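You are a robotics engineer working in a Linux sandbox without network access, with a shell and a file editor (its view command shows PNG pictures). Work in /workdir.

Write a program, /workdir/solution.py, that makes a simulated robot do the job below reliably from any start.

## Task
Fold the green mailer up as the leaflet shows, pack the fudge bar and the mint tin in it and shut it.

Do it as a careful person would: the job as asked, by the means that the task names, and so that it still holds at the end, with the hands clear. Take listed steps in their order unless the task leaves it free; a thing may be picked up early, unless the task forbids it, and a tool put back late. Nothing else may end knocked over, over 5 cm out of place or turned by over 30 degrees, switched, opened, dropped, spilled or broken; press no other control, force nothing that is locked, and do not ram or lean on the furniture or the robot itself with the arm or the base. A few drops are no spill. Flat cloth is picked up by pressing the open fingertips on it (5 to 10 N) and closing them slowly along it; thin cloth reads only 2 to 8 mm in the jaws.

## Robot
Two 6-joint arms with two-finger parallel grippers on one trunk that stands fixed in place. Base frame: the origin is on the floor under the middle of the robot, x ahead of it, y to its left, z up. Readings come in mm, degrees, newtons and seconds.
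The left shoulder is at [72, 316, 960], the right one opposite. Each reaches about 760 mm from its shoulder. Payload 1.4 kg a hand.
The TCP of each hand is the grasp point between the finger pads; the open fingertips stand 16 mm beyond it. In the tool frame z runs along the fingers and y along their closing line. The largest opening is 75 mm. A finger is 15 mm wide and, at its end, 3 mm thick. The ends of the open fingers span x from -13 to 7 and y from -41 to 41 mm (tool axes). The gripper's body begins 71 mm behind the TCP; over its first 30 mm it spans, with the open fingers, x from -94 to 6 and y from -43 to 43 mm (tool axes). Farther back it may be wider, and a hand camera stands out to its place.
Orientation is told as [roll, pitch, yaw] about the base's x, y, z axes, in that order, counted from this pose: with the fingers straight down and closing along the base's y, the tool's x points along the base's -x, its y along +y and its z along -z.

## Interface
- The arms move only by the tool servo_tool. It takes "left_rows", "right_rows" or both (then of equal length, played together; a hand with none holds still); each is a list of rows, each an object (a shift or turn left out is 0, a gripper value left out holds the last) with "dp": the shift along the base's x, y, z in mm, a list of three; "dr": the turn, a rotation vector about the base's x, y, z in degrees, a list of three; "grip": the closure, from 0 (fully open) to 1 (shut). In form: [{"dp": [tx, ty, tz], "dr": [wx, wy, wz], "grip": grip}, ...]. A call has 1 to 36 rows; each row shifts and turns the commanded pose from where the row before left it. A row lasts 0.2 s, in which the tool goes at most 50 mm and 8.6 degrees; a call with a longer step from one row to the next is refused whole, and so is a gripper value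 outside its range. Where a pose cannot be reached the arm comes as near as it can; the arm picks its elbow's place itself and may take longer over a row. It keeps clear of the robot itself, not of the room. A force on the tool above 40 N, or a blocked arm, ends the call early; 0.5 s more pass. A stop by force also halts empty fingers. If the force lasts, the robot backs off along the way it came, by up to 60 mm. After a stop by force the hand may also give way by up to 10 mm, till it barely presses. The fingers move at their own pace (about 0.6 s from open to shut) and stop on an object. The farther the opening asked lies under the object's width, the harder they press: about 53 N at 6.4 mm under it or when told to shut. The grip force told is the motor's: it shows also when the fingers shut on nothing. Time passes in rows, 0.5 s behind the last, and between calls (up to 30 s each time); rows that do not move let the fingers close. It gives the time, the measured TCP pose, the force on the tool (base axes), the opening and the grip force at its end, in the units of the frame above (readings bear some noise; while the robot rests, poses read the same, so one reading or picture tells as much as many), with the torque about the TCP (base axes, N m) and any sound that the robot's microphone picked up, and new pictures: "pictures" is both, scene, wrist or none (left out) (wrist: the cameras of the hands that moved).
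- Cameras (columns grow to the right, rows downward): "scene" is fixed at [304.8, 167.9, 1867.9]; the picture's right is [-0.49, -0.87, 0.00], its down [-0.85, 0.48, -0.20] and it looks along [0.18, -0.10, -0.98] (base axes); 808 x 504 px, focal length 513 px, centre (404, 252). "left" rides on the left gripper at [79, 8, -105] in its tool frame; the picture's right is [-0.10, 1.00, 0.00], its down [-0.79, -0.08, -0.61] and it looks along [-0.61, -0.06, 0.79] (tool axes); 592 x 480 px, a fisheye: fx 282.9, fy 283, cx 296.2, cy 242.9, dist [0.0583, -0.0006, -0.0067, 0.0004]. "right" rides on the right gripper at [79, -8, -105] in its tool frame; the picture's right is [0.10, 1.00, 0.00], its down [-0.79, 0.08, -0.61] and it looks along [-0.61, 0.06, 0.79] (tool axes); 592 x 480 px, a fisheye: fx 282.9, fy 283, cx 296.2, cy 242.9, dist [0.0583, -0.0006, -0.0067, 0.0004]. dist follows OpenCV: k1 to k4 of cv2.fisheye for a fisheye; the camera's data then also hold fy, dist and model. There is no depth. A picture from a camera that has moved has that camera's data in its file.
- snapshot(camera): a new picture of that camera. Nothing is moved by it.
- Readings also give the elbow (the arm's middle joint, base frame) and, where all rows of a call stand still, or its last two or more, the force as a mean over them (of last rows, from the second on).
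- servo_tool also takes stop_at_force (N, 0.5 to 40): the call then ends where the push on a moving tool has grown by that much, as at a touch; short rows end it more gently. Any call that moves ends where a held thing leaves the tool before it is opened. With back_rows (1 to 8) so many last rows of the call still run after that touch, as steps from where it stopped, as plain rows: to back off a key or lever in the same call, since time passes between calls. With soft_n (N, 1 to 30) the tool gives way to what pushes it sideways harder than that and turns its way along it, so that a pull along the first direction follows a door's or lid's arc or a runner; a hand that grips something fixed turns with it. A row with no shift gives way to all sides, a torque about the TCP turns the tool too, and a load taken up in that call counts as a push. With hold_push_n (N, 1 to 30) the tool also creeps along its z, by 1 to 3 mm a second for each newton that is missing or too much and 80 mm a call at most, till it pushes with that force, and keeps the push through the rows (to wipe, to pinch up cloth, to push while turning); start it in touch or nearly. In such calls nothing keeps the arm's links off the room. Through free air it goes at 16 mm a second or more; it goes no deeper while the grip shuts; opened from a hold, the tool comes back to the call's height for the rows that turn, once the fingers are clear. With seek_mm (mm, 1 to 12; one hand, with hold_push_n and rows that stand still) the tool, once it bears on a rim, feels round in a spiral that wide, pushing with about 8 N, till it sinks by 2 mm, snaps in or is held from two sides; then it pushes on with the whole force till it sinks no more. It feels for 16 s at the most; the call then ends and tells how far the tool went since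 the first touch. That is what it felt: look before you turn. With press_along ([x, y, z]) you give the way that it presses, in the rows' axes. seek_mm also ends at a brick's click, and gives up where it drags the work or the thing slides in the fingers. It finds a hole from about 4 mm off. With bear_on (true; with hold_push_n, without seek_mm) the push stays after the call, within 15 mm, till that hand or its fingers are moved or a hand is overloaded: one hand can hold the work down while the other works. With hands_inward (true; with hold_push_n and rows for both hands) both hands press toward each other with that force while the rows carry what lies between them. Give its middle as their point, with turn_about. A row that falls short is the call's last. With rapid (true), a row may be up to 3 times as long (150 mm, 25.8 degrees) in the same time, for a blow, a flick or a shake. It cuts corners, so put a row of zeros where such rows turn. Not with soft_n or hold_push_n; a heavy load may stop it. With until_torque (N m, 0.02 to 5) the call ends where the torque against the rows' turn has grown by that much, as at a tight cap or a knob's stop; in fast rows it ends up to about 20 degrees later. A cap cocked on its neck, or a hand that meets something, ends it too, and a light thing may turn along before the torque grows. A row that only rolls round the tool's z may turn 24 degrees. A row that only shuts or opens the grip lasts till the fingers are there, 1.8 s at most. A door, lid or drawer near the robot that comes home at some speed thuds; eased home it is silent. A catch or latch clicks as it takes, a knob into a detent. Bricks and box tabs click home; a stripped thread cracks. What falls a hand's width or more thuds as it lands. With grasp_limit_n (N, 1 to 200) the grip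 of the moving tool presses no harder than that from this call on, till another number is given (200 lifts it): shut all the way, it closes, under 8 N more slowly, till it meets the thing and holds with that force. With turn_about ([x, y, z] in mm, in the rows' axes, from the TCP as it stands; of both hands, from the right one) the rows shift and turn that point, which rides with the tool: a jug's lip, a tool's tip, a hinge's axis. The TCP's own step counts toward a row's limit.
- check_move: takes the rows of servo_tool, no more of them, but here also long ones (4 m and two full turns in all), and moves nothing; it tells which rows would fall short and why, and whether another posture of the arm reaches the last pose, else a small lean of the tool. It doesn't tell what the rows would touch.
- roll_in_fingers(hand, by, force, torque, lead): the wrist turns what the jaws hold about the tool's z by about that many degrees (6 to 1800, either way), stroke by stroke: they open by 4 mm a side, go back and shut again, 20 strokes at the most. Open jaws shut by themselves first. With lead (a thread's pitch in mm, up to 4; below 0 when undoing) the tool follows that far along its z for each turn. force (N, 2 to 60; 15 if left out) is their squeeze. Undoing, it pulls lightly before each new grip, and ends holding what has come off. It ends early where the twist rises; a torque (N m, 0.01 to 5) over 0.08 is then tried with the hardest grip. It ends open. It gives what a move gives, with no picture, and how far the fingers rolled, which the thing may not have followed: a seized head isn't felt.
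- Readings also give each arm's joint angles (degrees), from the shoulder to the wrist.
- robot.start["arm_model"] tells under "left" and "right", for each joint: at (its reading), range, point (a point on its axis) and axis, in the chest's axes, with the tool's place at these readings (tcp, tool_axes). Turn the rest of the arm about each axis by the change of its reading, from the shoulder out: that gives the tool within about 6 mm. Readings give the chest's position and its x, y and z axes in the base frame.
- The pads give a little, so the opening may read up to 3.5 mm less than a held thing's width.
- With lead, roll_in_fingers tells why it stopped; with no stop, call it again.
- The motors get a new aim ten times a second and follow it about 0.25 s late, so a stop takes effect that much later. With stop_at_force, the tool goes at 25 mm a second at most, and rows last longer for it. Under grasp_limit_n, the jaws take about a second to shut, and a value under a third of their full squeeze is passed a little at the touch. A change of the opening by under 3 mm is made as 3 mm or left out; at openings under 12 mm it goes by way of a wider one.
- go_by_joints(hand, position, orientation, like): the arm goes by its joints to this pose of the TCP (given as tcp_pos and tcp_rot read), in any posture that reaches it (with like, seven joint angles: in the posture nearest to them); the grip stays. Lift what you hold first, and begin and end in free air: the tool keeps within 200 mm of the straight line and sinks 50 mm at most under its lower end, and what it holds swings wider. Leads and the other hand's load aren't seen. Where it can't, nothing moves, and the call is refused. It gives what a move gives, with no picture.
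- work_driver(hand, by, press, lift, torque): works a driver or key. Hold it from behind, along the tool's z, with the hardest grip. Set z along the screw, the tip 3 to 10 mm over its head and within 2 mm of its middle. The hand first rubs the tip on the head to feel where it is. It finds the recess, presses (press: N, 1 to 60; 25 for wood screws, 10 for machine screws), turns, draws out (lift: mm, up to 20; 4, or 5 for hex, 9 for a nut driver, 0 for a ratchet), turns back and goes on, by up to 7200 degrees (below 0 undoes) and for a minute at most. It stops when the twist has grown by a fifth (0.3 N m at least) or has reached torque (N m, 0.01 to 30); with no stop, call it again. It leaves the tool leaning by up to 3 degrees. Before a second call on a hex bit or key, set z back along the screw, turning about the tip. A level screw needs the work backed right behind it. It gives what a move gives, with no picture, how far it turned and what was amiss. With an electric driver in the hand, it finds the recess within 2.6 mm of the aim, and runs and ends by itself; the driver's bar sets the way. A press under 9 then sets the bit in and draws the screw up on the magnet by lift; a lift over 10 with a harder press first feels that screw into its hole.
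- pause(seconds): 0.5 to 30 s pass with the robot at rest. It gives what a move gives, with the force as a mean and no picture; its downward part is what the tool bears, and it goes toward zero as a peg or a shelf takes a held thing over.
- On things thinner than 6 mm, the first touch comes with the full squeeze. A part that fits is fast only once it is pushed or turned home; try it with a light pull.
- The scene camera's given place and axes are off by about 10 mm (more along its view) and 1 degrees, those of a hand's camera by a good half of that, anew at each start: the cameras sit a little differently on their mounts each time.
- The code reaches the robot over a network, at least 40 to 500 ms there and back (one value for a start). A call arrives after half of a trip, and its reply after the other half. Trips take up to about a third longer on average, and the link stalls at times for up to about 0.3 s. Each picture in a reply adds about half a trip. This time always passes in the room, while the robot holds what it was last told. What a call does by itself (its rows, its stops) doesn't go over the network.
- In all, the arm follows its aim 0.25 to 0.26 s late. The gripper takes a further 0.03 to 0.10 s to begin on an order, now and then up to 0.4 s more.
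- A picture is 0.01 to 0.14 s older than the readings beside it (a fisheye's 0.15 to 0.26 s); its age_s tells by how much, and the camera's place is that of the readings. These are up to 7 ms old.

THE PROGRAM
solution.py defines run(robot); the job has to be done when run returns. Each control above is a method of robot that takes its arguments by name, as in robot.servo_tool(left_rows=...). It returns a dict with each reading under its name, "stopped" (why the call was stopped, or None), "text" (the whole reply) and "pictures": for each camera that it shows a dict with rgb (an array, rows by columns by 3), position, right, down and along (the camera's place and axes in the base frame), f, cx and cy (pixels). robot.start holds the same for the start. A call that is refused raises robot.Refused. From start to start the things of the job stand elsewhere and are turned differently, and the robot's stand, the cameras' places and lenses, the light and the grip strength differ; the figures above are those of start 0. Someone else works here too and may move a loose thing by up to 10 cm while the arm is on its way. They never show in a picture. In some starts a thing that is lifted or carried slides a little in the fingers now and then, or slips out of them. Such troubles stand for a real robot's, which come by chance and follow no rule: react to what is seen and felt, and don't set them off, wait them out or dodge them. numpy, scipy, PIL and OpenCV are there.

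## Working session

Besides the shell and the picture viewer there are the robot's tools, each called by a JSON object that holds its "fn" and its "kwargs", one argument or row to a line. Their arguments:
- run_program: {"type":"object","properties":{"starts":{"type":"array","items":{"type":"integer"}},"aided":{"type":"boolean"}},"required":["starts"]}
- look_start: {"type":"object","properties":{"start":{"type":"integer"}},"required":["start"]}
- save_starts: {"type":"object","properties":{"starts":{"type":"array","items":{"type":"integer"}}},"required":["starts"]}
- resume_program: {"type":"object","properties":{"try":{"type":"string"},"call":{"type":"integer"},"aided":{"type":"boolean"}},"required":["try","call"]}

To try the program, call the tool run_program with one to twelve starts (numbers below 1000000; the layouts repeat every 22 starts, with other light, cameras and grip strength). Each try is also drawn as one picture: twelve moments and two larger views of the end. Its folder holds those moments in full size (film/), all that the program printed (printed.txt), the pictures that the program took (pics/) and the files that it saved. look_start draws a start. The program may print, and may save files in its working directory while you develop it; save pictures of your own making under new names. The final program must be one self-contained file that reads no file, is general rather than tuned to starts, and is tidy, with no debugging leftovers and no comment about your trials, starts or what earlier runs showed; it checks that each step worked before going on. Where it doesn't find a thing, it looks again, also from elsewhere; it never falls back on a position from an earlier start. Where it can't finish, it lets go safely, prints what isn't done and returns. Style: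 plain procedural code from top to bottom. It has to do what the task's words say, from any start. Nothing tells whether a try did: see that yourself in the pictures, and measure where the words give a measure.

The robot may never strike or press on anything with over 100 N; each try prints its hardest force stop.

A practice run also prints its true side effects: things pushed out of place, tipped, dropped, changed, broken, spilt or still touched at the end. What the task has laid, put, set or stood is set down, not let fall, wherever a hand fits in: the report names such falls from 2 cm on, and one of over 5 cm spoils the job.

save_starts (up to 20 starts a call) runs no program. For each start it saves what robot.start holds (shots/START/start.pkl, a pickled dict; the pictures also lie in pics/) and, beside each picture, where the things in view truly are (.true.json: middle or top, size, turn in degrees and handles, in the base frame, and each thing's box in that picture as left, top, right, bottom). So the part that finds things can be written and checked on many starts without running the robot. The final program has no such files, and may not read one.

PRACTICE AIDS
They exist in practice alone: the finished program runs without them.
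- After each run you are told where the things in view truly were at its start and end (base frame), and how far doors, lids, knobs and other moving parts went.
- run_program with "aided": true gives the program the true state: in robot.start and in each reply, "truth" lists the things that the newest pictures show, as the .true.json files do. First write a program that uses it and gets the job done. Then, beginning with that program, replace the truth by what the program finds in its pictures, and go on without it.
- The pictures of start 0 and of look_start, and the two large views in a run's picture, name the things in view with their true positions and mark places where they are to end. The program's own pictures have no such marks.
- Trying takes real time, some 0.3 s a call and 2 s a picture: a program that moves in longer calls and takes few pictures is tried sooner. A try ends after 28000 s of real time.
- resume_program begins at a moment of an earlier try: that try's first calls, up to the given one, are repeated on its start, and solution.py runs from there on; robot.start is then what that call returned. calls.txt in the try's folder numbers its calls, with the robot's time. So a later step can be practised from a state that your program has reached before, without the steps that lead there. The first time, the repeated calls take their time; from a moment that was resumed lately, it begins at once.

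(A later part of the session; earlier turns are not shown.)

View /tmp/m6.png

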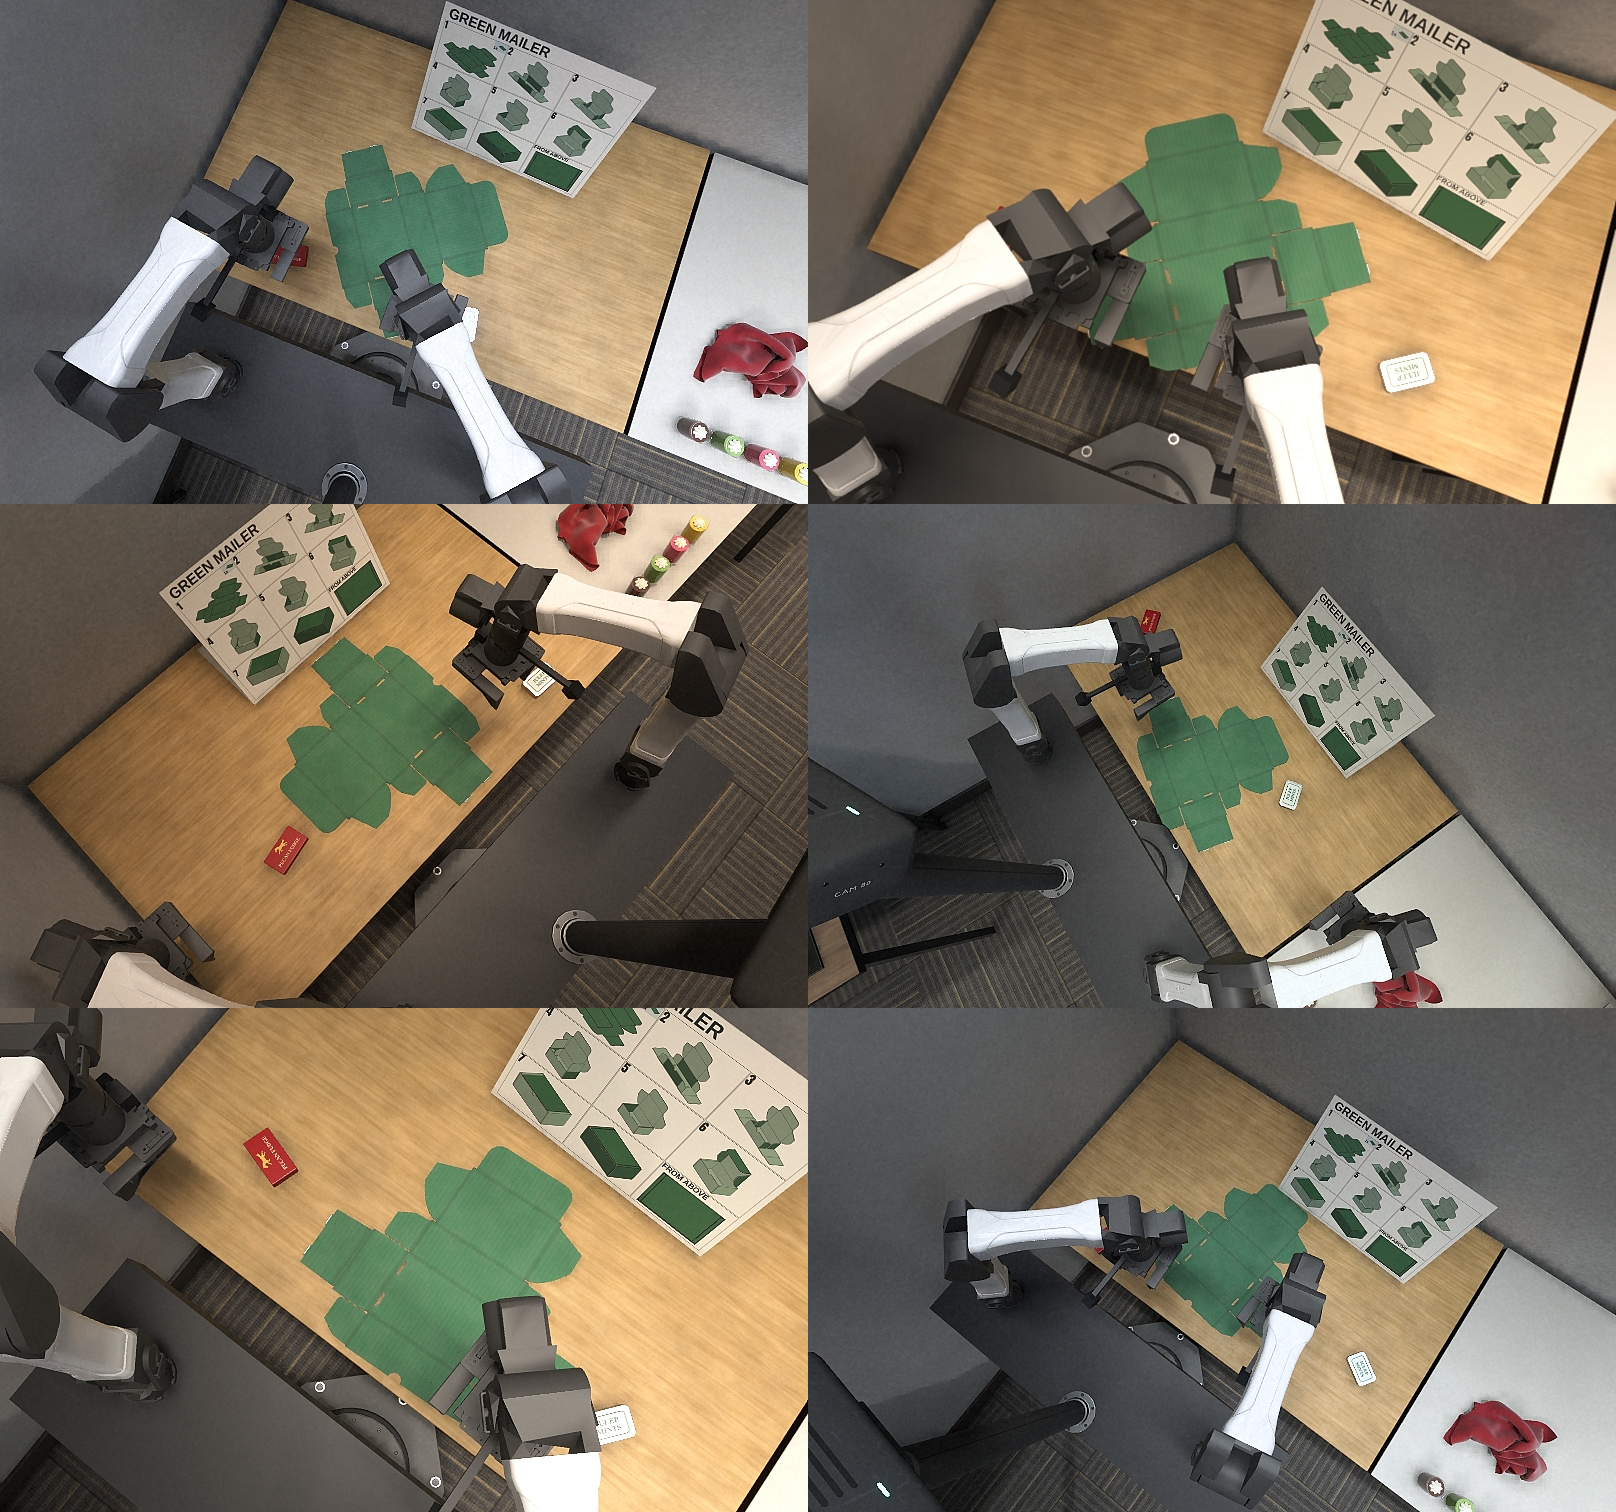

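View /tmp/m12.png

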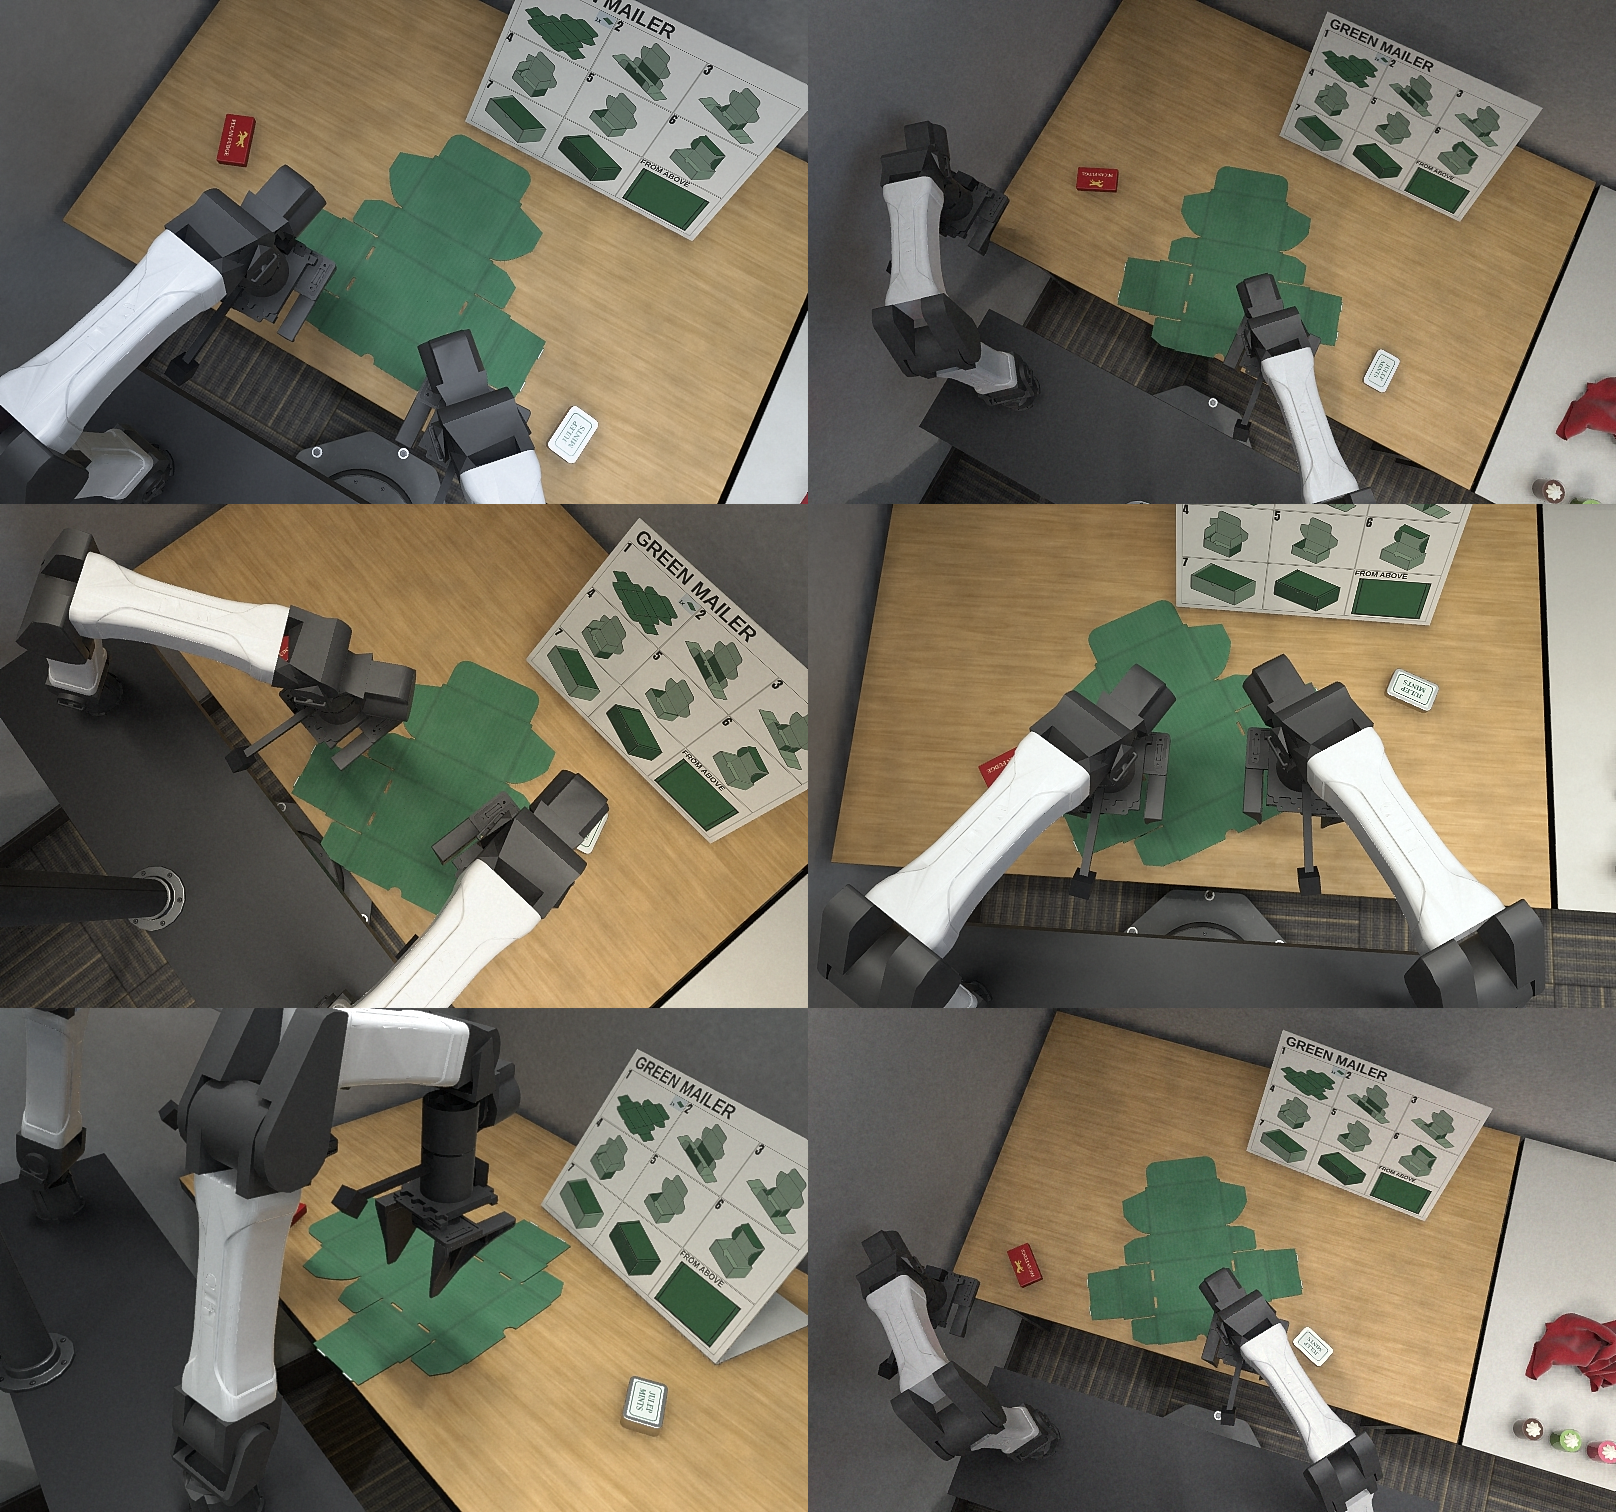

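```bash
cd /workdir; cat > /tmp/geo.py <<'E'
import json,pickle,collections
import numpy as np
acc=collections.defaultdict(list)
for i in range(20):
    seen={}
    for c in ['scene','left','right']:
      t=json.load(open(f'shots/{i}/pics/000_{c}.true.json'))
      for th in t['things']: seen[th['name']]=th
    m=seen['green mailer']; a=np.radians(m['yaw']); c=np.array(m['centre'])
    R=np.array([[np.cos(a),np.sin(a),0],[-np.sin(a),np.cos(a),0],[0,0,1]])
    for n,th in seen.items():
        if 'pivot' in th:
            h=th.get('handles',[th['centre']])[0]
            acc[n].append(np.r_[R@(th['centre']-c),R@(th['pivot']-c),R@th['axis'],R@(h-c),th['shut_open']])
        elif n=='green mailer inside': acc[n].append(R@(th['top']-c))
        elif 'mailer' not in n: acc[n].append(np.array(th.get('centre',[0,0,0])))
np.set_printoptions(precision=1,suppress=True,linewidth=200)
for n,v in sorted(acc.items()): print(f'{n:32s}',len(v),np.mean(v,0))
E
python3 /tmp/geo.py
python3 -c "
from PIL import Image
im=Image.open('shots/12/pics/000_scene.png').crop((455,0,808,250)).resize((1412,1000),Image.LANCZOS); im.save('/tmp/a.png')
"
```

```text
chocolate mousse                 6 [ 325.  -608.3  769. ]
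fudge bar                        20 [426.2 368.1 749. ]
green mailer back wall           17 [-0.  88.3  0.   0.1 56.5  0.   1.  -0.   0.  -0.  88.3  0.  90.   0. ]
green mailer front wall          18 [ -0.  -87.6   0.   -0.1 -56.4   0.   -1.    0.    0.   -0.  -87.6   0.   90.    0. ]
green mailer inside              20 [-0.  4.  2.]
green mailer left back ear       14 [-114.9   86.8    0.   -89.6   88.8    0.     0.     1.     0.  -134.2   83.     0.    90.     0. ]
green mailer left front ear      19 [-115.1  -86.4    0.   -90.1  -88.5    0.     0.     1.     0.  -134.5  -82.5    0.    90.     0. ]
green mailer left inner wall     16 [-194.2    0.4    0.  -163.3    0.4    0.     0.     1.     0.  -217.4    0.3    0.    90.     0. ]
green mailer left lid wing       7 [-104.9  174.8    0.   -81.9  172.8    0.     0.     1.     0.  -128.   186.4    0.    90.     0. ]
green mailer left outer wall     18 [-125.1    0.2    0.   -93.3    0.1    0.     0.     1.     0.  -125.1    0.2    0.    90.     0. ]
green mailer left wall top       16 [-160.     0.4    0.  -156.3    0.4    0.     0.     1.     0.  -160.     0.4    0.    90.     0. ]
green mailer lid                 6 [ -0.2 174.4   0.   -0.2 119.5   0.    1.    0.    0.   -0.2 174.4   0.   90.    0. ]
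green mailer right back ear      10 [115.   86.6   0.   90.   88.8   0.   -0.   -1.    0.  134.3  82.8   0.   90.    0. ]
green mailer right front ear     18 [114.8 -86.8   0.1  89.8 -88.7   0.1  -0.   -1.    0.  134.4 -82.8   0.1  90.    0. ]
green mailer right inner wall    15 [194.1  -0.4   0.1 163.2  -0.4   0.1  -0.   -1.    0.  217.4  -0.5   0.1  90.    0. ]
green mailer right lid wing      4 [104.9 175.6   0.   81.2 173.2   0.    0.   -1.    0.  127.5 187.    0.   90.    0. ]
green mailer right outer wall    17 [125.1  -0.1   0.1  93.2  -0.2   0.   -0.   -1.    0.  125.1  -0.1   0.1  90.    0. ]
green mailer right wall top      16 [159.8  -0.4   0.1 156.3  -0.1   0.1  -0.   -1.    0.  159.8  -0.4   0.1  90.    0. ]
green mailer tuck flap           3 [ -0.6 257.5   0.   -0.6 229.4   0.    1.    0.    0.   -0.6 277.5   0.   90.    0. ]
mint tin                         20 [ 438.1 -266.1  749. ]
pistachio mousse                 6 [ 325.  -683.3  769. ]
raspberry mousse                 6 [ 325.  -758.3  769. ]
red napkin                       4 [ 503.5 -725.   762. ]
```

View /tmp/a.png

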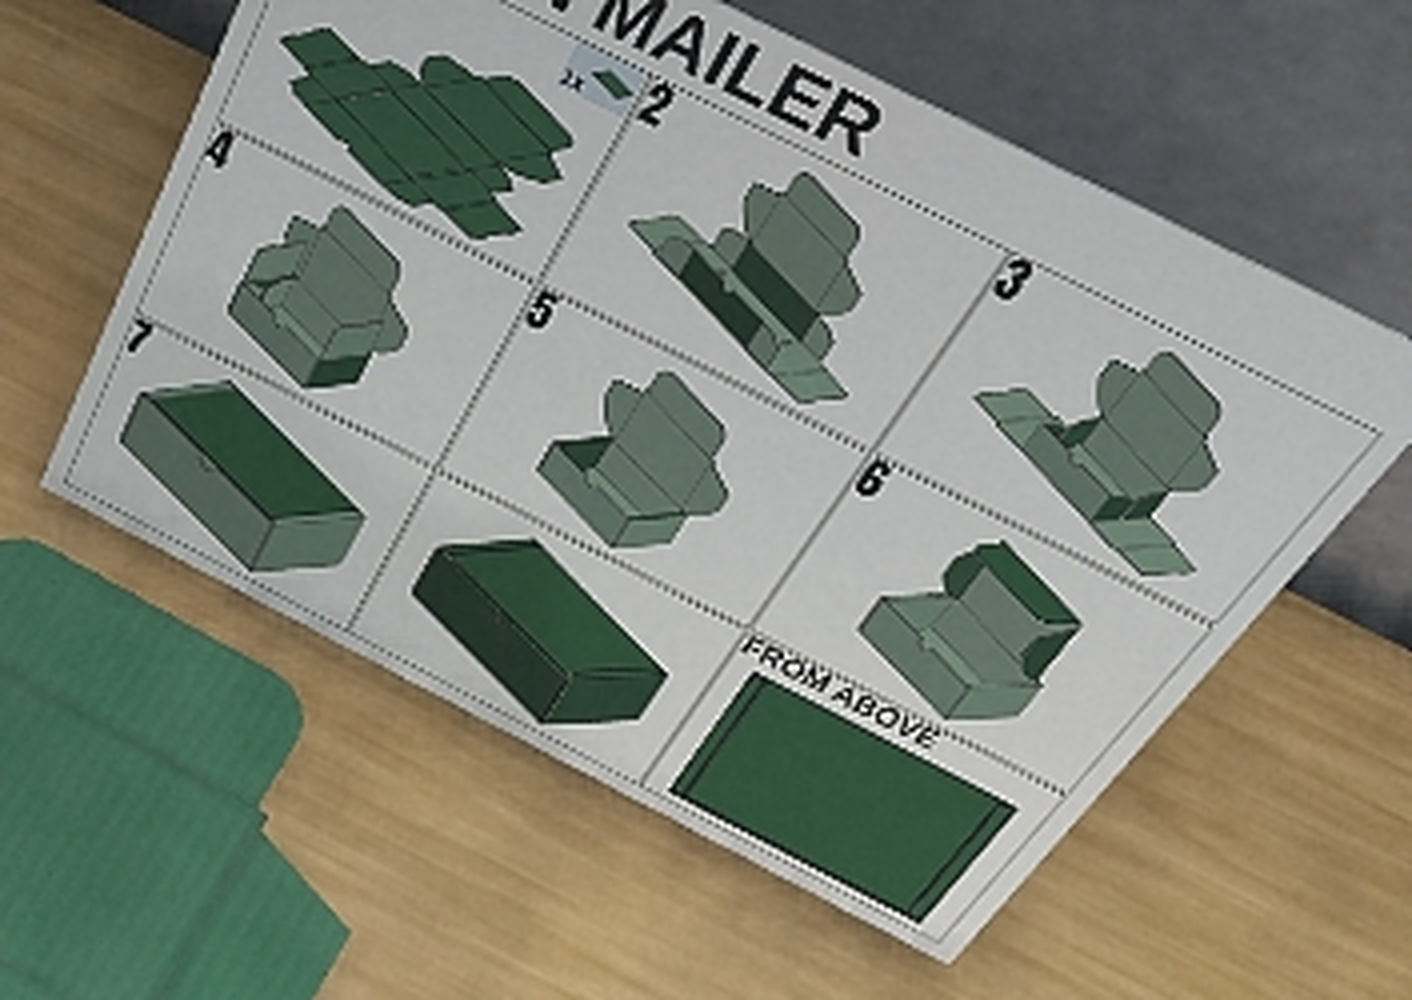

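View /tmp/r8.png

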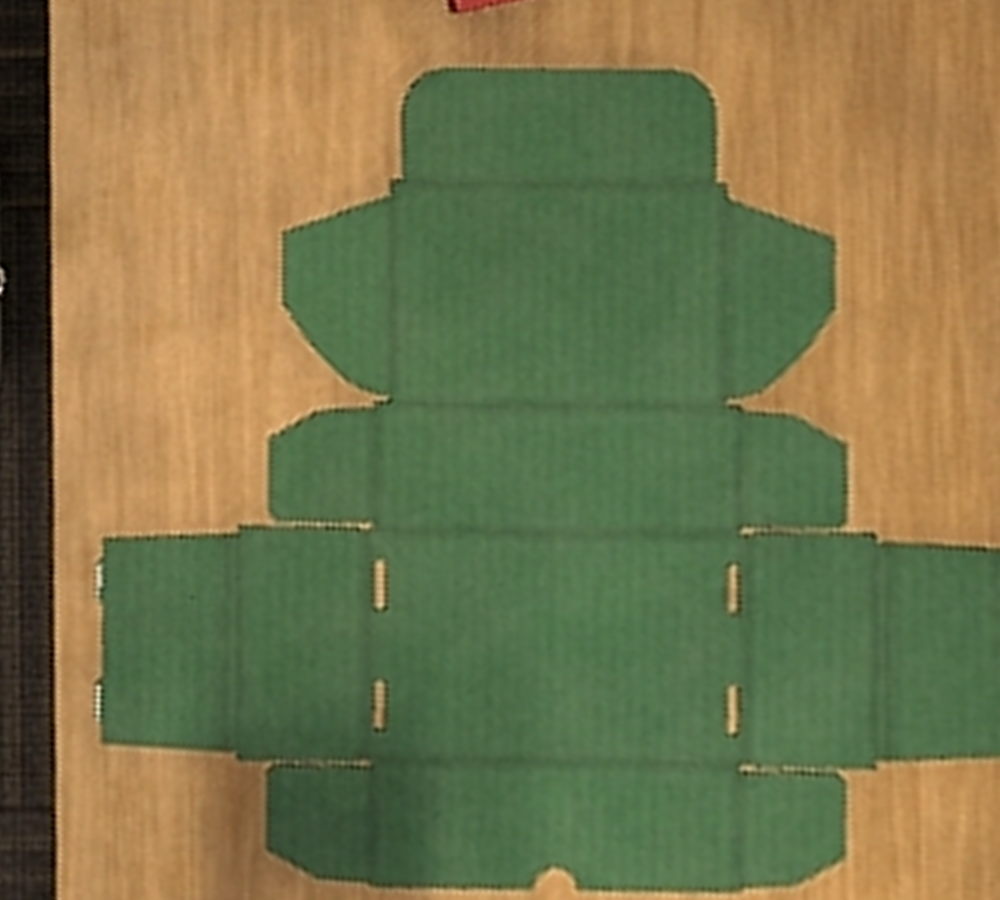

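```bash
mkdir -p /workdir/dev; cd /workdir
cat > dev/lib0.py <<'E'
import numpy as np, time, pickle
from scipy.spatial.transform import Rotation as Rot
np.set_printoptions(precision=1,suppress=True,linewidth=200)
R0=np.diag([-1.,1.,-1.])
def rpy2R(r): return Rot.from_euler('xyz',r,degrees=True).as_matrix()@R0
def R2rpy(R): return Rot.from_matrix(R@R0.T).as_euler('xyz',degrees=True)
def rv(v): return Rot.from_rotvec(np.asarray(v,float),degrees=True).as_matrix()
def torv(R): return Rot.from_matrix(R).as_rotvec(degrees=True)
E
cat > solution.py <<'E'
import os,sys
import numpy as np
def run(robot):
    print(os.getcwd(), os.listdir('.'), os.path.exists('/workdir/dev/lib0.py'))
    print([a for a in dir(robot) if not a.startswith('_')])
    def show(tag,r):
        print(tag,r['t'],*[(k,r[k]) for k in r if k.startswith('right_') and 'elbow' not in k],r['stopped'])
    r=robot.start; show('start',r)
    r=robot.servo_tool(right_rows=[{'dp':[0,0,0]}]*2); show('still',r); print(r['text']); print(list(r))
    r=robot.servo_tool(right_rows=[{'dp':[0,0,0]}]*2); show('still',r)
    r=robot.servo_tool(right_rows=[{'dp':[10,0,0]}]*5); show('+50x',r)
    r=robot.pause(seconds=1); show('pause',r)
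    r=robot.servo_tool(right_rows=[{'dp':[-10,0,0]}]*5); show('-50x',r)
    for i in range(4):
        r=robot.servo_tool(right_rows=[{'dp':[0,0,2]}]); show('+2z',r)
    for i in range(4):
        r=robot.servo_tool(right_rows=[{'dp':[0,-2,0]}]); show('-2y',r)
    r=robot.servo_tool(right_rows=[{'dp':[0,0,-30],'grip':1}]*6); show('-180z',r)
    r=robot.servo_tool(right_rows=[{'dp':[0,0,-3]}]*30,stop_at_force=6,pictures='both'); show('touch',r); print(r['text'])
    for i in range(4):
        r=robot.servo_tool(right_rows=[{'dp':[0,0,-3]}]); show('-3z',r)
    r=robot.servo_tool(right_rows=[{'dp':[0,0,10]}]*5); show('+50z',r)
    print([ (t['name'],t.get('now')) for t in r['truth']] if isinstance(r['truth'],list) else r['truth'])
    print(robot.check_move(right_rows=[{'dp':[0,0,10]},{'dp':[500,0,10]}]))
E
```

```text
(no output)
```

{"fn": "run_program", "kwargs": {
  "starts": [10],
  "aided": true
}}

```text
start 10: the program ran to its end; ended at 29 s after 21 calls; force stops 0; side effects: none; picture: runs/002_start10/film.png
truly, at the start (base frame, mm): green mailer middle [370.0, 43.0, 741.0], turned -87.0 degrees; fudge bar middle [411.0, 405.0, 749.0], turned 73.0 degrees; green mailer inside top [374.0, 44.0, 743.0], turned -87.0 degrees; mint tin middle [389.0, -255.0, 749.0], turned -39.0 degrees; green mailer right front ear middle [290.0, -76.0, 741.0], turned to -0.0 degrees (shut 90.0, open 0.0); green mailer front wall middle [283.0, 39.0, 741.0], turned to 0.0 degrees (shut 90.0, open 0.0); green mailer right outer wall middle [377.0, -81.0, 741.0], turned to -0.0 degrees (shut 90.0, open 0.0); green mailer right wall top middle [379.0, -116.0, 741.0], turned to 0.0 degrees (shut 90.0, open 0.0); green mailer right inner wall middle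 [381.0, -150.0, 741.0], turned to 0.0 degrees (shut 90.0, open 0.0); green mailer right back ear middle [463.0, -67.0, 741.0], turned to 0.0 degrees (shut 90.0, open 0.0); green mailer left front ear middle [278.0, 154.0, 741.0], turned to -0.0 degrees (shut 90.0, open 0.0); green mailer left inner wall middle [360.0, 237.0, 741.0], turned to 0.0 degrees (shut 90.0, open 0.0); green mailer back wall middle [459.0, 48.0, 741.0], turned to -0.0 degrees (shut 90.0, open 0.0); green mailer left outer wall middle [364.0, 168.0, 741.0], turned to -0.0 degrees (shut 90.0, open 0.0); green mailer left wall top middle [362.0, 203.0, 741.0], turned to 0.0 degrees (shut 90.0, open 0.0); green mailer right lid wing middle [551.0, -53.0, 741.0], turned to 0.0 degrees (shut 90.0, open 0.0)
truly, at the end (base frame, mm): green mailer middle [370.0, 43.0, 742.0], turned -87.0 degrees; fudge bar middle [411.0, 405.0, 749.0], turned 73.0 degrees; green mailer inside top [374.0, 44.0, 743.0], turned -87.0 degrees; mint tin middle [389.0, -255.0, 749.0], turned -39.0 degrees; green mailer right front ear middle [290.0, -76.0, 742.0], turned to -0.0 degrees (shut 90.0, open 0.0); green mailer right outer wall middle [377.0, -81.0, 742.0], turned to 0.0 degrees (shut 90.0, open 0.0); green mailer front wall middle [283.0, 39.0, 742.0], turned to -0.0 degrees (shut 90.0, open 0.0); green mailer right wall top middle [379.0, -116.0, 742.0], turned to -0.0 degrees (shut 90.0, open 0.0); green mailer right inner wall middle [381.0, -150.0, 742.0], turned to -0.0 degrees (shut 90.0, open 0.0); green mailer right back ear middle [463.0, -67.0, 742.0], turned to 0.0 degrees (shut 90.0, open 0.0); green mailer back wall middle [459.0, 48.0, 742.0], turned to 0.0 degrees (shut 90.0, open 0.0); green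 mailer left front ear middle [278.0, 154.0, 742.0], turned to -0.0 degrees (shut 90.0, open 0.0); green mailer left outer wall middle [364.0, 168.0, 742.0], turned to -0.0 degrees (shut 90.0, open 0.0); green mailer right lid wing middle [551.0, -53.0, 742.0], turned to 0.0 degrees (shut 90.0, open 0.0); green mailer left wall top middle [362.0, 203.0, 742.0], turned to -0.0 degrees (shut 90.0, open 0.0); green mailer left back ear middle [451.0, 163.0, 742.0], turned to -0.0 degrees (shut 90.0, open 0.0)
truly, parts that move: green mailer right front ear turns from 90 (shut) to 0 (open) degrees: -0 at the start, -0 to -0 on the way, -0 at the end; green mailer front wall turns from 90 (shut) to 0 (open) degrees: 0 at the start, 0 to 0 on the way, -0 at the end; green mailer right outer wall turns from 90 (shut) to 0 (open) degrees: -0 at the start, -0 to -0 on the way, 0 at the end; green mailer right wall top turns from 90 (shut) to 0 (open) degrees: 0 at the start, 0 to 0 on the way, -0 at the end; green mailer right inner wall turns from 90 (shut) to 0 (open) degrees: 0 at the start, 0 to 0 on the way, -0 at the end; green mailer right back ear turns from 90 (shut) to 0 (open) degrees: 0 at the start, 0 to 0 on the way, 0 at the end; green mailer left front ear turns from 90 (shut) to 0 (open) degrees: -0 at the start, -0 to -0 on the way, -0 at the end; green mailer left inner wall turns from 90 (shut) to 0 (open) degrees: 0 at the start, 0 to 0 on the way, 0 at the end
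: 'green mailer right front ear', 'centre': [290.0, -76.0, 742.0], 'handles': [[295.0, -95.0, 742.0]], 'moves': 'turns', 'axis': [-1.0, -0.05, 0.0], 'pivot': [287.0, -51.0, 742.0], 'now': -0.0, 'shut_open': [90.0, 0.0]}, {'name': 'green mailer right outer wall', 'centre': [377.0, -81.0, 742.0], 'moves': 'turns', 'axis': [-1.0, -0.05, 0.0], 'pivot': [375.0, -50.0, 742.0], 'now': 0.0, 'shut_open': [90.0, 0.0]}, {'name': 'green mailer front wall', 'centre': [283.0, 39.0, 742.0], 'moves': 'turns', 'axis': [-0.05, 1.0, 0.0], 'pivot': [314.0, 40.0, 742.0], 'now': -0.0, 'shut_open': [90.0, 0.0]}, {'name': 'green mailer right wall top', 'centre': [379.0, -116.0, 742.0], 'moves': 'turns', 'axis': [-1.0, -0.05, 0.0], 'pivot': [379.0, -113.0, 742.0], 'now': -0.0, 'shut_open': [90.0, 0.0]}, {'name': 'green mailer right inner wall', 'centre': [381.0, -150.0, 742.0], 'handles': [[382.0, -174.0, 742.0]], 'moves': 'turns', 'axis': [-1.0, -0.05, 0.0], 'pivot': [379.0, -119.0, 742.0], 'now': -0.0, 'shut_open': [90.0, 0.0]}, {'name': 'green mailer right back ear', 'centre': [463.0, -67.0, 742.0], 'handles': [[460.0, -86.0, 742.0]], 'moves': 'turns', 'axis': [-1.0, -0.05, 0.0], 'pivot': [464.0, -42.0, 742.0], 'now': 0.0, 'shut_open': [90.0, 0.0]}, {'name': 'green mailer back wall', 'centre': [459.0, 48.0, 742.0], 'moves': 'turns', 'axis': [0.05, -1.0, 0.0], 'pivot': [427.0, 46.0, 742.0], 'now': 0.0, 'shut_open': [90.0, 0.0]}, {'name': 'green mailer left front ear', 'centre': [278.0, 154.0, 742.0], 'handles': [[281.0, 173.0, 742.0]], 'moves': 'turns', 'axis': [1.0, 0.05, 0.0], 'pivot': [277.0, 129.0, 742.0], 'now': -0.0, 'shut_open': [90.0, 0.0]}, {'name': 'green mailer left outer wall', 'centre': [364.0, 168.0, 742.0], 'moves': 'turns', 'axis': [1.0, 0.05, 0.0], 'pivot': [366.0, 137.0, 742.0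], 'now': -0.0, 'shut_open': [90.0, 0.0]}, {'name': 'green mailer right lid wing', 'centre': [551.0, -53.0, 742.0], 'handles': [[563.0, -75.0, 742.0]], 'moves': 'turns', 'axis': [-1.0, -0.05, 0.0], 'pivot': [547.0, -29.0, 741.0], 'now': 0.0, 'shut_open': [90.0, 0.0]}, {'name': 'green mailer left wall top', 'centre': [362.0, 203.0, 742.0], 'moves': 'turns', 'axis': [1.0, 0.05, 0.0], 'pivot': [362.0, 200.0, 742.0], 'now': -0.0, 'shut_open': [90.0, 0.0]}, {'name': 'green mailer left back ear', 'centre': [451.0, 163.0, 742.0], 'handles': [[446.0, 182.0, 742.0]], 'moves': 'turns', 'axis': [1.0, 0.05, 0.0], 'pivot': [454.0, 138.0, 742.0], 'now': -0.0, 'shut_open': [90.0, 0.0]}], 'pictures': {}}
```

```bash
cd /workdir; ls runs/002_start10 runs/002_start10/*/; cut -c1-330 runs/002_start10/printed.txt | sed 's/right_//g' | grep -v "^left\|^chest"; head -5 runs/002_start10/calls.txt
```

```text
runs/002_start10:
calls.txt
film
film.png
pics
printed.txt
solution.py

runs/002_start10/film/:
00_0s.png
01_6s.png
02_6s.png
03_11s.png
04_11s.png
05_17s.png
06_17s.png
07_23s.png
08_23s.png
09_29s.png
10_29s.png
11_29s.png

runs/002_start10/pics/:
000_left.json
000_left.png
000_right.json
000_right.png
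000_scene.json
000_scene.png
018_right.json
018_right.png
018_scene.json
018_scene.png
/workdir/runs/002_start10 ['.link', 'solution.py', 'printed.txt', 'pics'] True
['Refused', 'start']
start 0.0 ('tcp_pos', [263.3, -68.8, 1005.1]) ('tcp_rot', [0.2, 0.3, 0.2]) ('wrist_force', [0.3, 0.7, 0.5]) ('moment', [-0.01, 0.0, -0.03]) ('width', 75.0) ('finger_force', 0.1) ('joint angles', [42.9, 15.0, 0.0, 81.8, 83.2, 89.7, 42.7]) None
still 1.0 ('tcp_pos', [263.2, -68.8, 1005.1]) ('tcp_rot', [0.2, 0.3, 0.2]) ('wrist_force', [0.1, 0.4, -0.1]) ('mean force', [-0.2, -0.1, -0.52]) ('moment', [0.0, -0.02, 0.04]) ('width', 75.0) ('finger_force', 0.0) ('joint angles', [43.0, 15.0, 0.0, 81.8, 83.2, 89.7, 42.7]) None
t: 1.0
tcp_pos: [263.2, -68.8, 1005.1]
tcp_rot: [0.2, 0.3, 0.2]
wrist_force: [0.1, 0.4, -0.1]
mean force: [-0.2, -0.1, -0.52]
moment: [0.0, -0.02, 0.04]
width: 75.0
finger_force: 0.0
joint angles: [43.0, 15.0, 0.0, 81.8, 83.2, 89.7, 42.7]
elbow: [125.1, -239.9, 1215.2]
right joints allow a turn about the tool's z of: [70.0, -170.0]
['stopped', 'text', 't', 'left_tcp_pos', 'left_tcp_rot', 'left_wrist_force', 'left_mean force', 'left_moment', 'left_width', 'left_finger_force', 'left_joint angles', 'left_elbow', 'tcp_pos', 'tcp_rot', 'wrist_force', 'mean force', 'moment', 'width', 'finger_force', 'joint angles',
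still 2.1 ('tcp_pos', [263.2, -68.8, 1005.1]) ('tcp_rot', [0.2, 0.3, 0.2]) ('wrist_force', [-0.5, -0.2, 0.5]) ('mean force', [-0.13, 0.13, -0.07]) ('moment', [0.0, 0.0, 0.0]) ('width', 75.0) ('finger_force', 0.1) ('joint angles', [43.0, 15.0, 0.0, 81.8, 83.2, 89.7, 42.7]) None
+50x 3.9 ('tcp_pos', [312.2, -67.5, 1005.7]) ('tcp_rot', [0.4, 0.0, 0.1]) ('wrist_force', [-6.6, -3.7, -3.9]) ('moment', [0.03, -0.05, -0.09]) ('width', 75.0) ('finger_force', 0.0) ('joint angles', [38.0, 24.0, 0.0, 69.6, 86.2, 89.7, 37.9]) None
pause 5.6 ('tcp_pos', [312.4, -67.1, 1005.9]) ('tcp_rot', [0.4, -0.1, 0.1]) ('wrist_force', [-2.5, -1.1, -0.9]) ('mean force', [-1.94, -1.0, -1.28]) ('moment', [0.01, 0.0, -0.03]) ('width', 75.0) ('finger_force', 0.0) ('joint angles', [38.0, 24.0, 0.0, 69.5, 86.1, 89.7, 37.9]) None
-50x 7.5 ('tcp_pos', [263.7, -69.3, 1004.4]) ('tcp_rot', [0.0, 0.5, 0.3]) ('wrist_force', [5.0, 3.7, 1.6]) ('moment', [-0.03, 0.03, 0.09]) ('width', 75.0) ('finger_force', 0.0) ('joint angles', [42.8, 15.3, 0.0, 81.7, 83.4, 89.7, 42.5]) None
+2z 8.4 ('tcp_pos', [263.0, -70.0, 1004.4]) ('tcp_rot', [-0.1, 0.6, 0.3]) ('wrist_force', [1.6, -0.3, -0.2]) ('moment', [0.01, -0.05, 0.01]) ('width', 75.0) ('finger_force', 0.1) ('joint angles', [42.8, 15.3, 0.0, 81.7, 83.5, 89.7, 42.5]) None
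+2z 9.3 ('tcp_pos', [264.1, -69.0, 1007.7]) ('tcp_rot', [0.1, 0.4, 0.3]) ('wrist_force', [-0.8, -0.9, -1.6]) ('moment', [0.04, 0.03, 0.0]) ('width', 75.0) ('finger_force', 0.2) ('joint angles', [42.8, 15.3, 0.0, 80.9, 84.0, 89.7, 42.5]) None
+2z 10.2 ('tcp_pos', [263.8, -69.4, 1009.2]) ('tcp_rot', [0.1, 0.4, 0.3]) ('wrist_force', [-2.5, -3.0, -2.4]) ('moment', [0.06, -0.04, 0.0]) ('width', 75.0) ('finger_force', 0.2) ('joint angles', [42.8, 15.4, 0.0, 80.5, 84.4, 89.7, 42.5]) None
+2z 11.2 ('tcp_pos', [264.3, -69.2, 1012.4]) ('tcp_rot', [0.2, 0.3, 0.3]) ('wrist_force', [-0.2, -1.1, -1.0]) ('moment', [0.02, 0.01, 0.0]) ('width', 75.0) ('finger_force', 0.0) ('joint angles', [42.8, 15.4, 0.0, 79.8, 84.9, 89.7, 42.5]) None
-2y 12.1 ('tcp_pos', [264.6, -69.5, 1012.6]) ('tcp_rot', [0.2, 0.2, 0.3]) ('wrist_force', [3.9, 3.1, 1.8]) ('moment', [0.01, -0.01, 0.03]) ('width', 75.0) ('finger_force', 0.0) ('joint angles', [42.7, 15.3, 0.0, 79.8, 84.8, 89.7, 42.4]) None
-2y 13.0 ('tcp_pos', [264.2, -70.9, 1012.4]) ('tcp_rot', [0.2, 0.2, 0.2]) ('wrist_force', [2.0, 1.5, 2.0]) ('moment', [-0.01, -0.02, -0.03]) ('width', 75.0) ('finger_force', 0.0) ('joint angles', [42.6, 15.1, 0.0, 80.1, 84.8, 89.7, 42.4]) None
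-2y 13.9 ('tcp_pos', [263.5, -72.9, 1012.2]) ('tcp_rot', [0.1, 0.3, 0.2]) ('wrist_force', [0.8, 1.4, 0.9]) ('moment', [0.0, -0.04, -0.03]) ('width', 75.0) ('finger_force', 0.1) ('joint angles', [42.4, 14.7, 0.0, 80.6, 84.8, 89.7, 42.2]) None
-2y 14.8 ('tcp_pos', [263.9, -75.0, 1012.3]) ('tcp_rot', [0.1, 0.4, 0.1]) ('wrist_force', [0.4, 1.8, 0.5]) ('moment', [-0.03, 0.02, -0.01]) ('width', 75.0) ('finger_force', 0.0) ('joint angles', [42.1, 14.5, 0.0, 80.9, 84.8, 89.7, 42.0]) None
-180z 16.8 ('tcp_pos', [263.5, -75.2, 834.7]) ('tcp_rot', [0.5, -0.1, 0.1]) ('wrist_force', [-0.2, 1.5, 2.1]) ('moment', [-0.04, 0.07, -0.07]) ('width', 0.0) ('finger_force', 40.7) ('joint angles', [42.1, 21.5, 0.0, 113.5, 44.6, 89.7, 42.0]) None
touch 23.3 ('tcp_pos', [263.7, -75.4, 759.2]) ('tcp_rot', [0.5, -0.1, 0.1]) ('wrist_force', [1.6, 0.9, 0.4]) ('moment', [-0.05, 0.0, 0.0]) ('width', 0.0) ('finger_force', 41.0) ('joint angles', [42.1, 32.1, 0.0, 118.5, 29.0, 89.7, 41.9]) stopped in row 29 (right hand): the force on the t
t: 23.3
tcp_pos: [263.7, -75.4, 759.2]
tcp_rot: [0.5, -0.1, 0.1]
wrist_force: [1.6, 0.9, 0.4]
moment: [-0.05, 0.0, 0.0]
width: 0.0
finger_force: 41.0
joint angles: [42.1, 32.1, 0.0, 118.5, 29.0, 89.7, 41.9]
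elbow: [179.0, -192.1, 1183.8]
right joints allow a turn about the tool's z of: [70.0, -170.0]
stopped in row 29 (right hand): the force on the tool changed by as much as was asked; the commanded pose now lies on the row's line, as far along as the tool got
-3z 24.5 ('tcp_pos', [263.8, -75.8, 759.0]) ('tcp_rot', [0.4, 0.0, 0.1]) ('wrist_force', [-1.3, -1.1, 1.4]) ('moment', [0.06, -0.06, -0.03]) ('width', 0.0) ('finger_force', 41.3) ('joint angles', [42.0, 32.2, 0.0, 118.4, 29.1, 89.7, 41.9]) None
-3z 25.4 ('tcp_pos', [263.8, -75.5, 758.7]) ('tcp_rot', [0.4, 0.0, 0.1]) ('wrist_force', [-2.0, -1.5, 3.7]) ('moment', [-0.09, -0.09, -0.01]) ('width', 0.0) ('finger_force', 41.0) ('joint angles', [42.0, 32.3, 0.0, 118.4, 29.0, 89.7, 41.9]) None
-3z 26.4 ('tcp_pos', [264.1, -75.7, 758.0]) ('tcp_rot', [0.5, 0.0, 0.1]) ('wrist_force', [-2.0, -2.0, 8.7]) ('moment', [-0.05, 0.02, -0.08]) ('width', 0.0) ('finger_force', 40.5) ('joint angles', [42.0, 32.3, 0.0, 118.4, 28.9, 89.6, 41.9]) None
-3z 27.3 ('tcp_pos', [264.1, -75.7, 757.9]) ('tcp_rot', [0.5, 0.0, 0.1]) ('wrist_force', [-1.8, -2.2, 10.8]) ('moment', [-0.01, -0.02, -0.05]) ('width', 0.0) ('finger_force', 41.2) ('joint angles', [42.0, 32.4, 0.0, 118.4, 28.9, 89.6, 41.9]) None
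+50z 29.0 ('tcp_pos', [261.6, -77.6, 793.2]) ('tcp_rot', [-0.1, 0.6, 0.1]) ('wrist_force', [0.9, 1.9, -2.0]) ('moment', [0.02, -0.05, 0.03]) ('width', 0.0) ('finger_force', 41.4) ('joint angles', [42.0, 27.1, 0.0, 116.7, 36.8, 89.6, 41.9]) None
[('green mailer', None), ('fudge bar', None), ('green mailer inside', None), ('mint tin', None), ('green mailer right front ear', -0.0), ('green mailer right outer wall', 0.0), ('green mailer front wall', -0.0), ('green mailer right wall top', -0.0), ('green mailer right inner wall', -0.0), ('green mailer right back ear', 0.0), 
{'stopped': None, 'text': "right hand would fall short: row 2 (row 2: the arm can't take that pose from this posture; short by 269.0 mm and 0.0 degrees; no clear posture reaches the last pose from here)", 'right hand would fall short': "row 2 (row 2: the arm can't take that pose from this posture; short by 269.0 mm and 0.0 degre
1 1.0 s servo_tool
2 2.1 s servo_tool
3 3.9 s servo_tool
4 5.6 s pause
5 7.5 s servo_tool
```

```bash
cd /workdir
cat > dev/lib0.py <<'E'
import numpy as np, time, pickle, cv2
from scipy.spatial.transform import Rotation as Rot
np.set_printoptions(precision=1,suppress=True,linewidth=200)
R0=np.diag([-1.,1.,-1.])
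A=lambda *v: np.array(v,float)
def unit(v): v=np.asarray(v,float); return v/np.linalg.norm(v)
def rpy2R(r): return Rot.from_euler('xyz',r,degrees=True).as_matrix()@R0
def R2rpy(R): return Rot.from_matrix(R@R0.T).as_euler('xyz',degrees=True)
def rv(v): return Rot.from_rotvec(np.asarray(v,float),degrees=True).as_matrix()
def torv(R): return Rot.from_matrix(R).as_rotvec(degrees=True)
def Rz(a): return rv([0,0,a])
def zx(z,x):
    z=unit(z); x=unit(np.asarray(x,float)-z*(z@x)); return np.c_[x,np.cross(z,x),z]
class Kin:
    def __init__(s,start,hand):
        m=start['arm_model'][hand]; s.idx=[0,1,3,4,5,6]
        c=np.array(start['chest position'])
        s.at=np.array(m['at'])[s.idx]; s.rng=np.array(m['range'])[s.idx]
        s.pt=np.array(m['point'])[s.idx]+c; s.ax=np.array([unit(a) for a in np.array(m['axis'])[s.idx]])
        s.p0=np.array(m['tcp'])+c; s.R0=Rot.from_matrix(np.array(m['tool_axes']).T).as_matrix()
    def fk(s,q,full=False):
        R=np.eye(3); t=np.zeros(3); P=[];Ax=[]
        for i in range(6):
            P.append(R@s.pt[i]+t); Ax.append(R@s.ax[i])
            Q=cv2.Rodrigues(s.ax[i]*np.radians(q[i]-s.at[i]))[0]
            t=R@(s.pt[i]-Q@s.pt[i])+t; R=R@Q
        return (R@s.p0+t,R@s.R0,np.array(P),np.array(Ax)) if full else (R@s.p0+t,R@s.R0)
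    def ik(s,p,R,q=None,n=60):
        q=s.at.copy() if q is None else np.array(q,float)
        for i in range(n):
            pp,RR,P,Ax=s.fk(q,True)
            e=np.r_[p-pp,150*cv2.Rodrigues(R@RR.T)[0].ravel()]
            if np.abs(e).max()<.05: break
            J=np.r_[np.cross(Ax,pp-P).T,150*Ax.T]
            d=np.degrees(np.linalg.solve(J.T@J+20*np.eye(6),J.T@e))
            q=q+d*min(1,20/np.abs(d).max())
        return q,np.abs(e).max(),np.minimum(q-s.rng[:,0],s.rng[:,1]-q).min()
HANDS=('left','right')
class Bot:
    def __init__(s,robot,cmd=None):
        s.robot=robot; s.r=robot.start; s.log=open('log.txt','a'); s.n=0; s.k=0
        s.cmd=cmd or {h:s.meas(h) for h in HANDS}
        s.truth={}; s.note(s.r)
    def note(s,r):
        s.r=r
        for t in r.get('truth') or []: s.truth[t['name'].replace('green mailer ','')]=t
    def P(s,*a): print(*a,file=s.log,flush=True)
    def meas(s,h): return np.array(s.r[h+'_tcp_pos']),rpy2R(s.r[h+'_tcp_rot'])
    def force(s,h): return np.array(s.r[h+'_wrist_force'])
    def angles(s):
        return ' '.join(''.join(w[0] for w in t['name'].split()[2:])+'=%.0f'%t['now'] for t in s.r.get('truth') or [] if 'now' in t and abs(t['now'])>.6)
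    def box(s):
        t=s.truth['green mailer']; return np.array(t['centre'],float),Rz(t['yaw'])
    def go(s,tag='',v=100,w=35,lg=None,rg=None,left=None,right=None,**kw):
        """left/right: list of (p,R) waypoints; v mm/s; w deg/s"""
        paths={h:(P if isinstance(P,list) else [P]) for h,P in (('left',left),('right',right)) if P is not None}
        grips={'left':lg,'right':rg}
        rows={h:[] for h in paths}; poses={h:[] for h in paths}; cur={h:s.cmd[h] for h in paths}
        for i in range(max(len(P) for P in paths.values())):
            tg={h:P[min(i,len(P)-1)] for h,P in paths.items()}
            tg={h:(np.array(t[0],float),cur[h][1] if t[1] is None else t[1]) for h,t in tg.items()}
            d={h:(tg[h][0]-cur[h][0],torv(tg[h][1]@cur[h][1].T)) for h in paths}
            n=max(1,*[int(np.ceil(max(np.linalg.norm(a)/min(v*.2,49),np.linalg.norm(b)/min(w*.2,8.5))-1e-6)) for a,b in d.values()])
            for h in paths:
                for j in range(n):
                    row={'dp':(d[h][0]/n).tolist(),'dr':(d[h][1]/n).tolist()}
                    if grips[h] is not None: row['grip']=grips[h]
                    rows[h].append(row); poses[h].append((cur[h][0]+d[h][0]*(j+1)/n,rv(d[h][1]*(j+1)/n)@cur[h][1]))
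            cur=tg
        N=len(next(iter(rows.values()))); pics=kw.pop('pictures',None)
        for a in range(0,N,36):
            k=dict(kw)
            if pics and a+36>=N: k['pictures']=pics
            r=s.robot.servo_tool(**{h+'_rows':rows[h][a:a+36] for h in paths},**k); s.note(r); s.n+=1
            for h in paths: s.cmd[h]=poses[h][min(a+36,N)-1]
            if r['stopped']:
                for h in paths:
                    m=s.meas(h)[0]; s.cmd[h]=min(poses[h][a:a+36],key=lambda q:np.linalg.norm(q[0]-m))
                    s.cmd[h]=(m,s.cmd[h][1])
                break
        s.P(s.n,tag,*[f"{h[0]}:{s.meas(h)[0]} e{s.meas(h)[0]-s.cmd[h][0]} r{np.linalg.norm(torv(s.meas(h)[1]@s.cmd[h][1].T)):.1f} F{s.force(h)} w{r[h+'_width']}" for h in paths],s.angles(),(r['stopped'] or '')[:70],*[l for l in r['text'].split('\n') if 'sound' in l or 'short' in l or 'heard' in l])
        return r
    def snap(s,cam):
        r=s.robot.snapshot(camera=cam); s.n+=1
        for t in r.get('truth') or []: s.truth[t['name'].replace('green mailer ','')]=t
        s.k+=1; pickle.dump(({k:v for k,v in s.r.items() if k!='pictures'},r['pictures'][cam],r.get('truth')),open(f'snap{s.k:02d}_{cam}.pkl','wb'))
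        return r['pictures'][cam]
E
cat > solution.py <<'E'
import sys; sys.path.insert(0,'/workdir/dev')
from lib0 import *
def run(robot):
    b=Bot(robot)
    b.go('up',right=(A(330,-60,1150),zx([.5,.7,-.5],[0,0,-1])),v=200)
    z=unit([.5,.85,0])
    Rr=zx(z,[0,0,-1])
    for g in (0,1):
        for roll in (0,90):
            b.go('pose',right=(A(380,60,1330),rv(z*roll)@Rr),v=200,rg=g); b.go('s',right=[b.cmd['right']]*3); b.snap('scene')
            if roll==0: b.snap('right')
E
```

```text
(no output)
```

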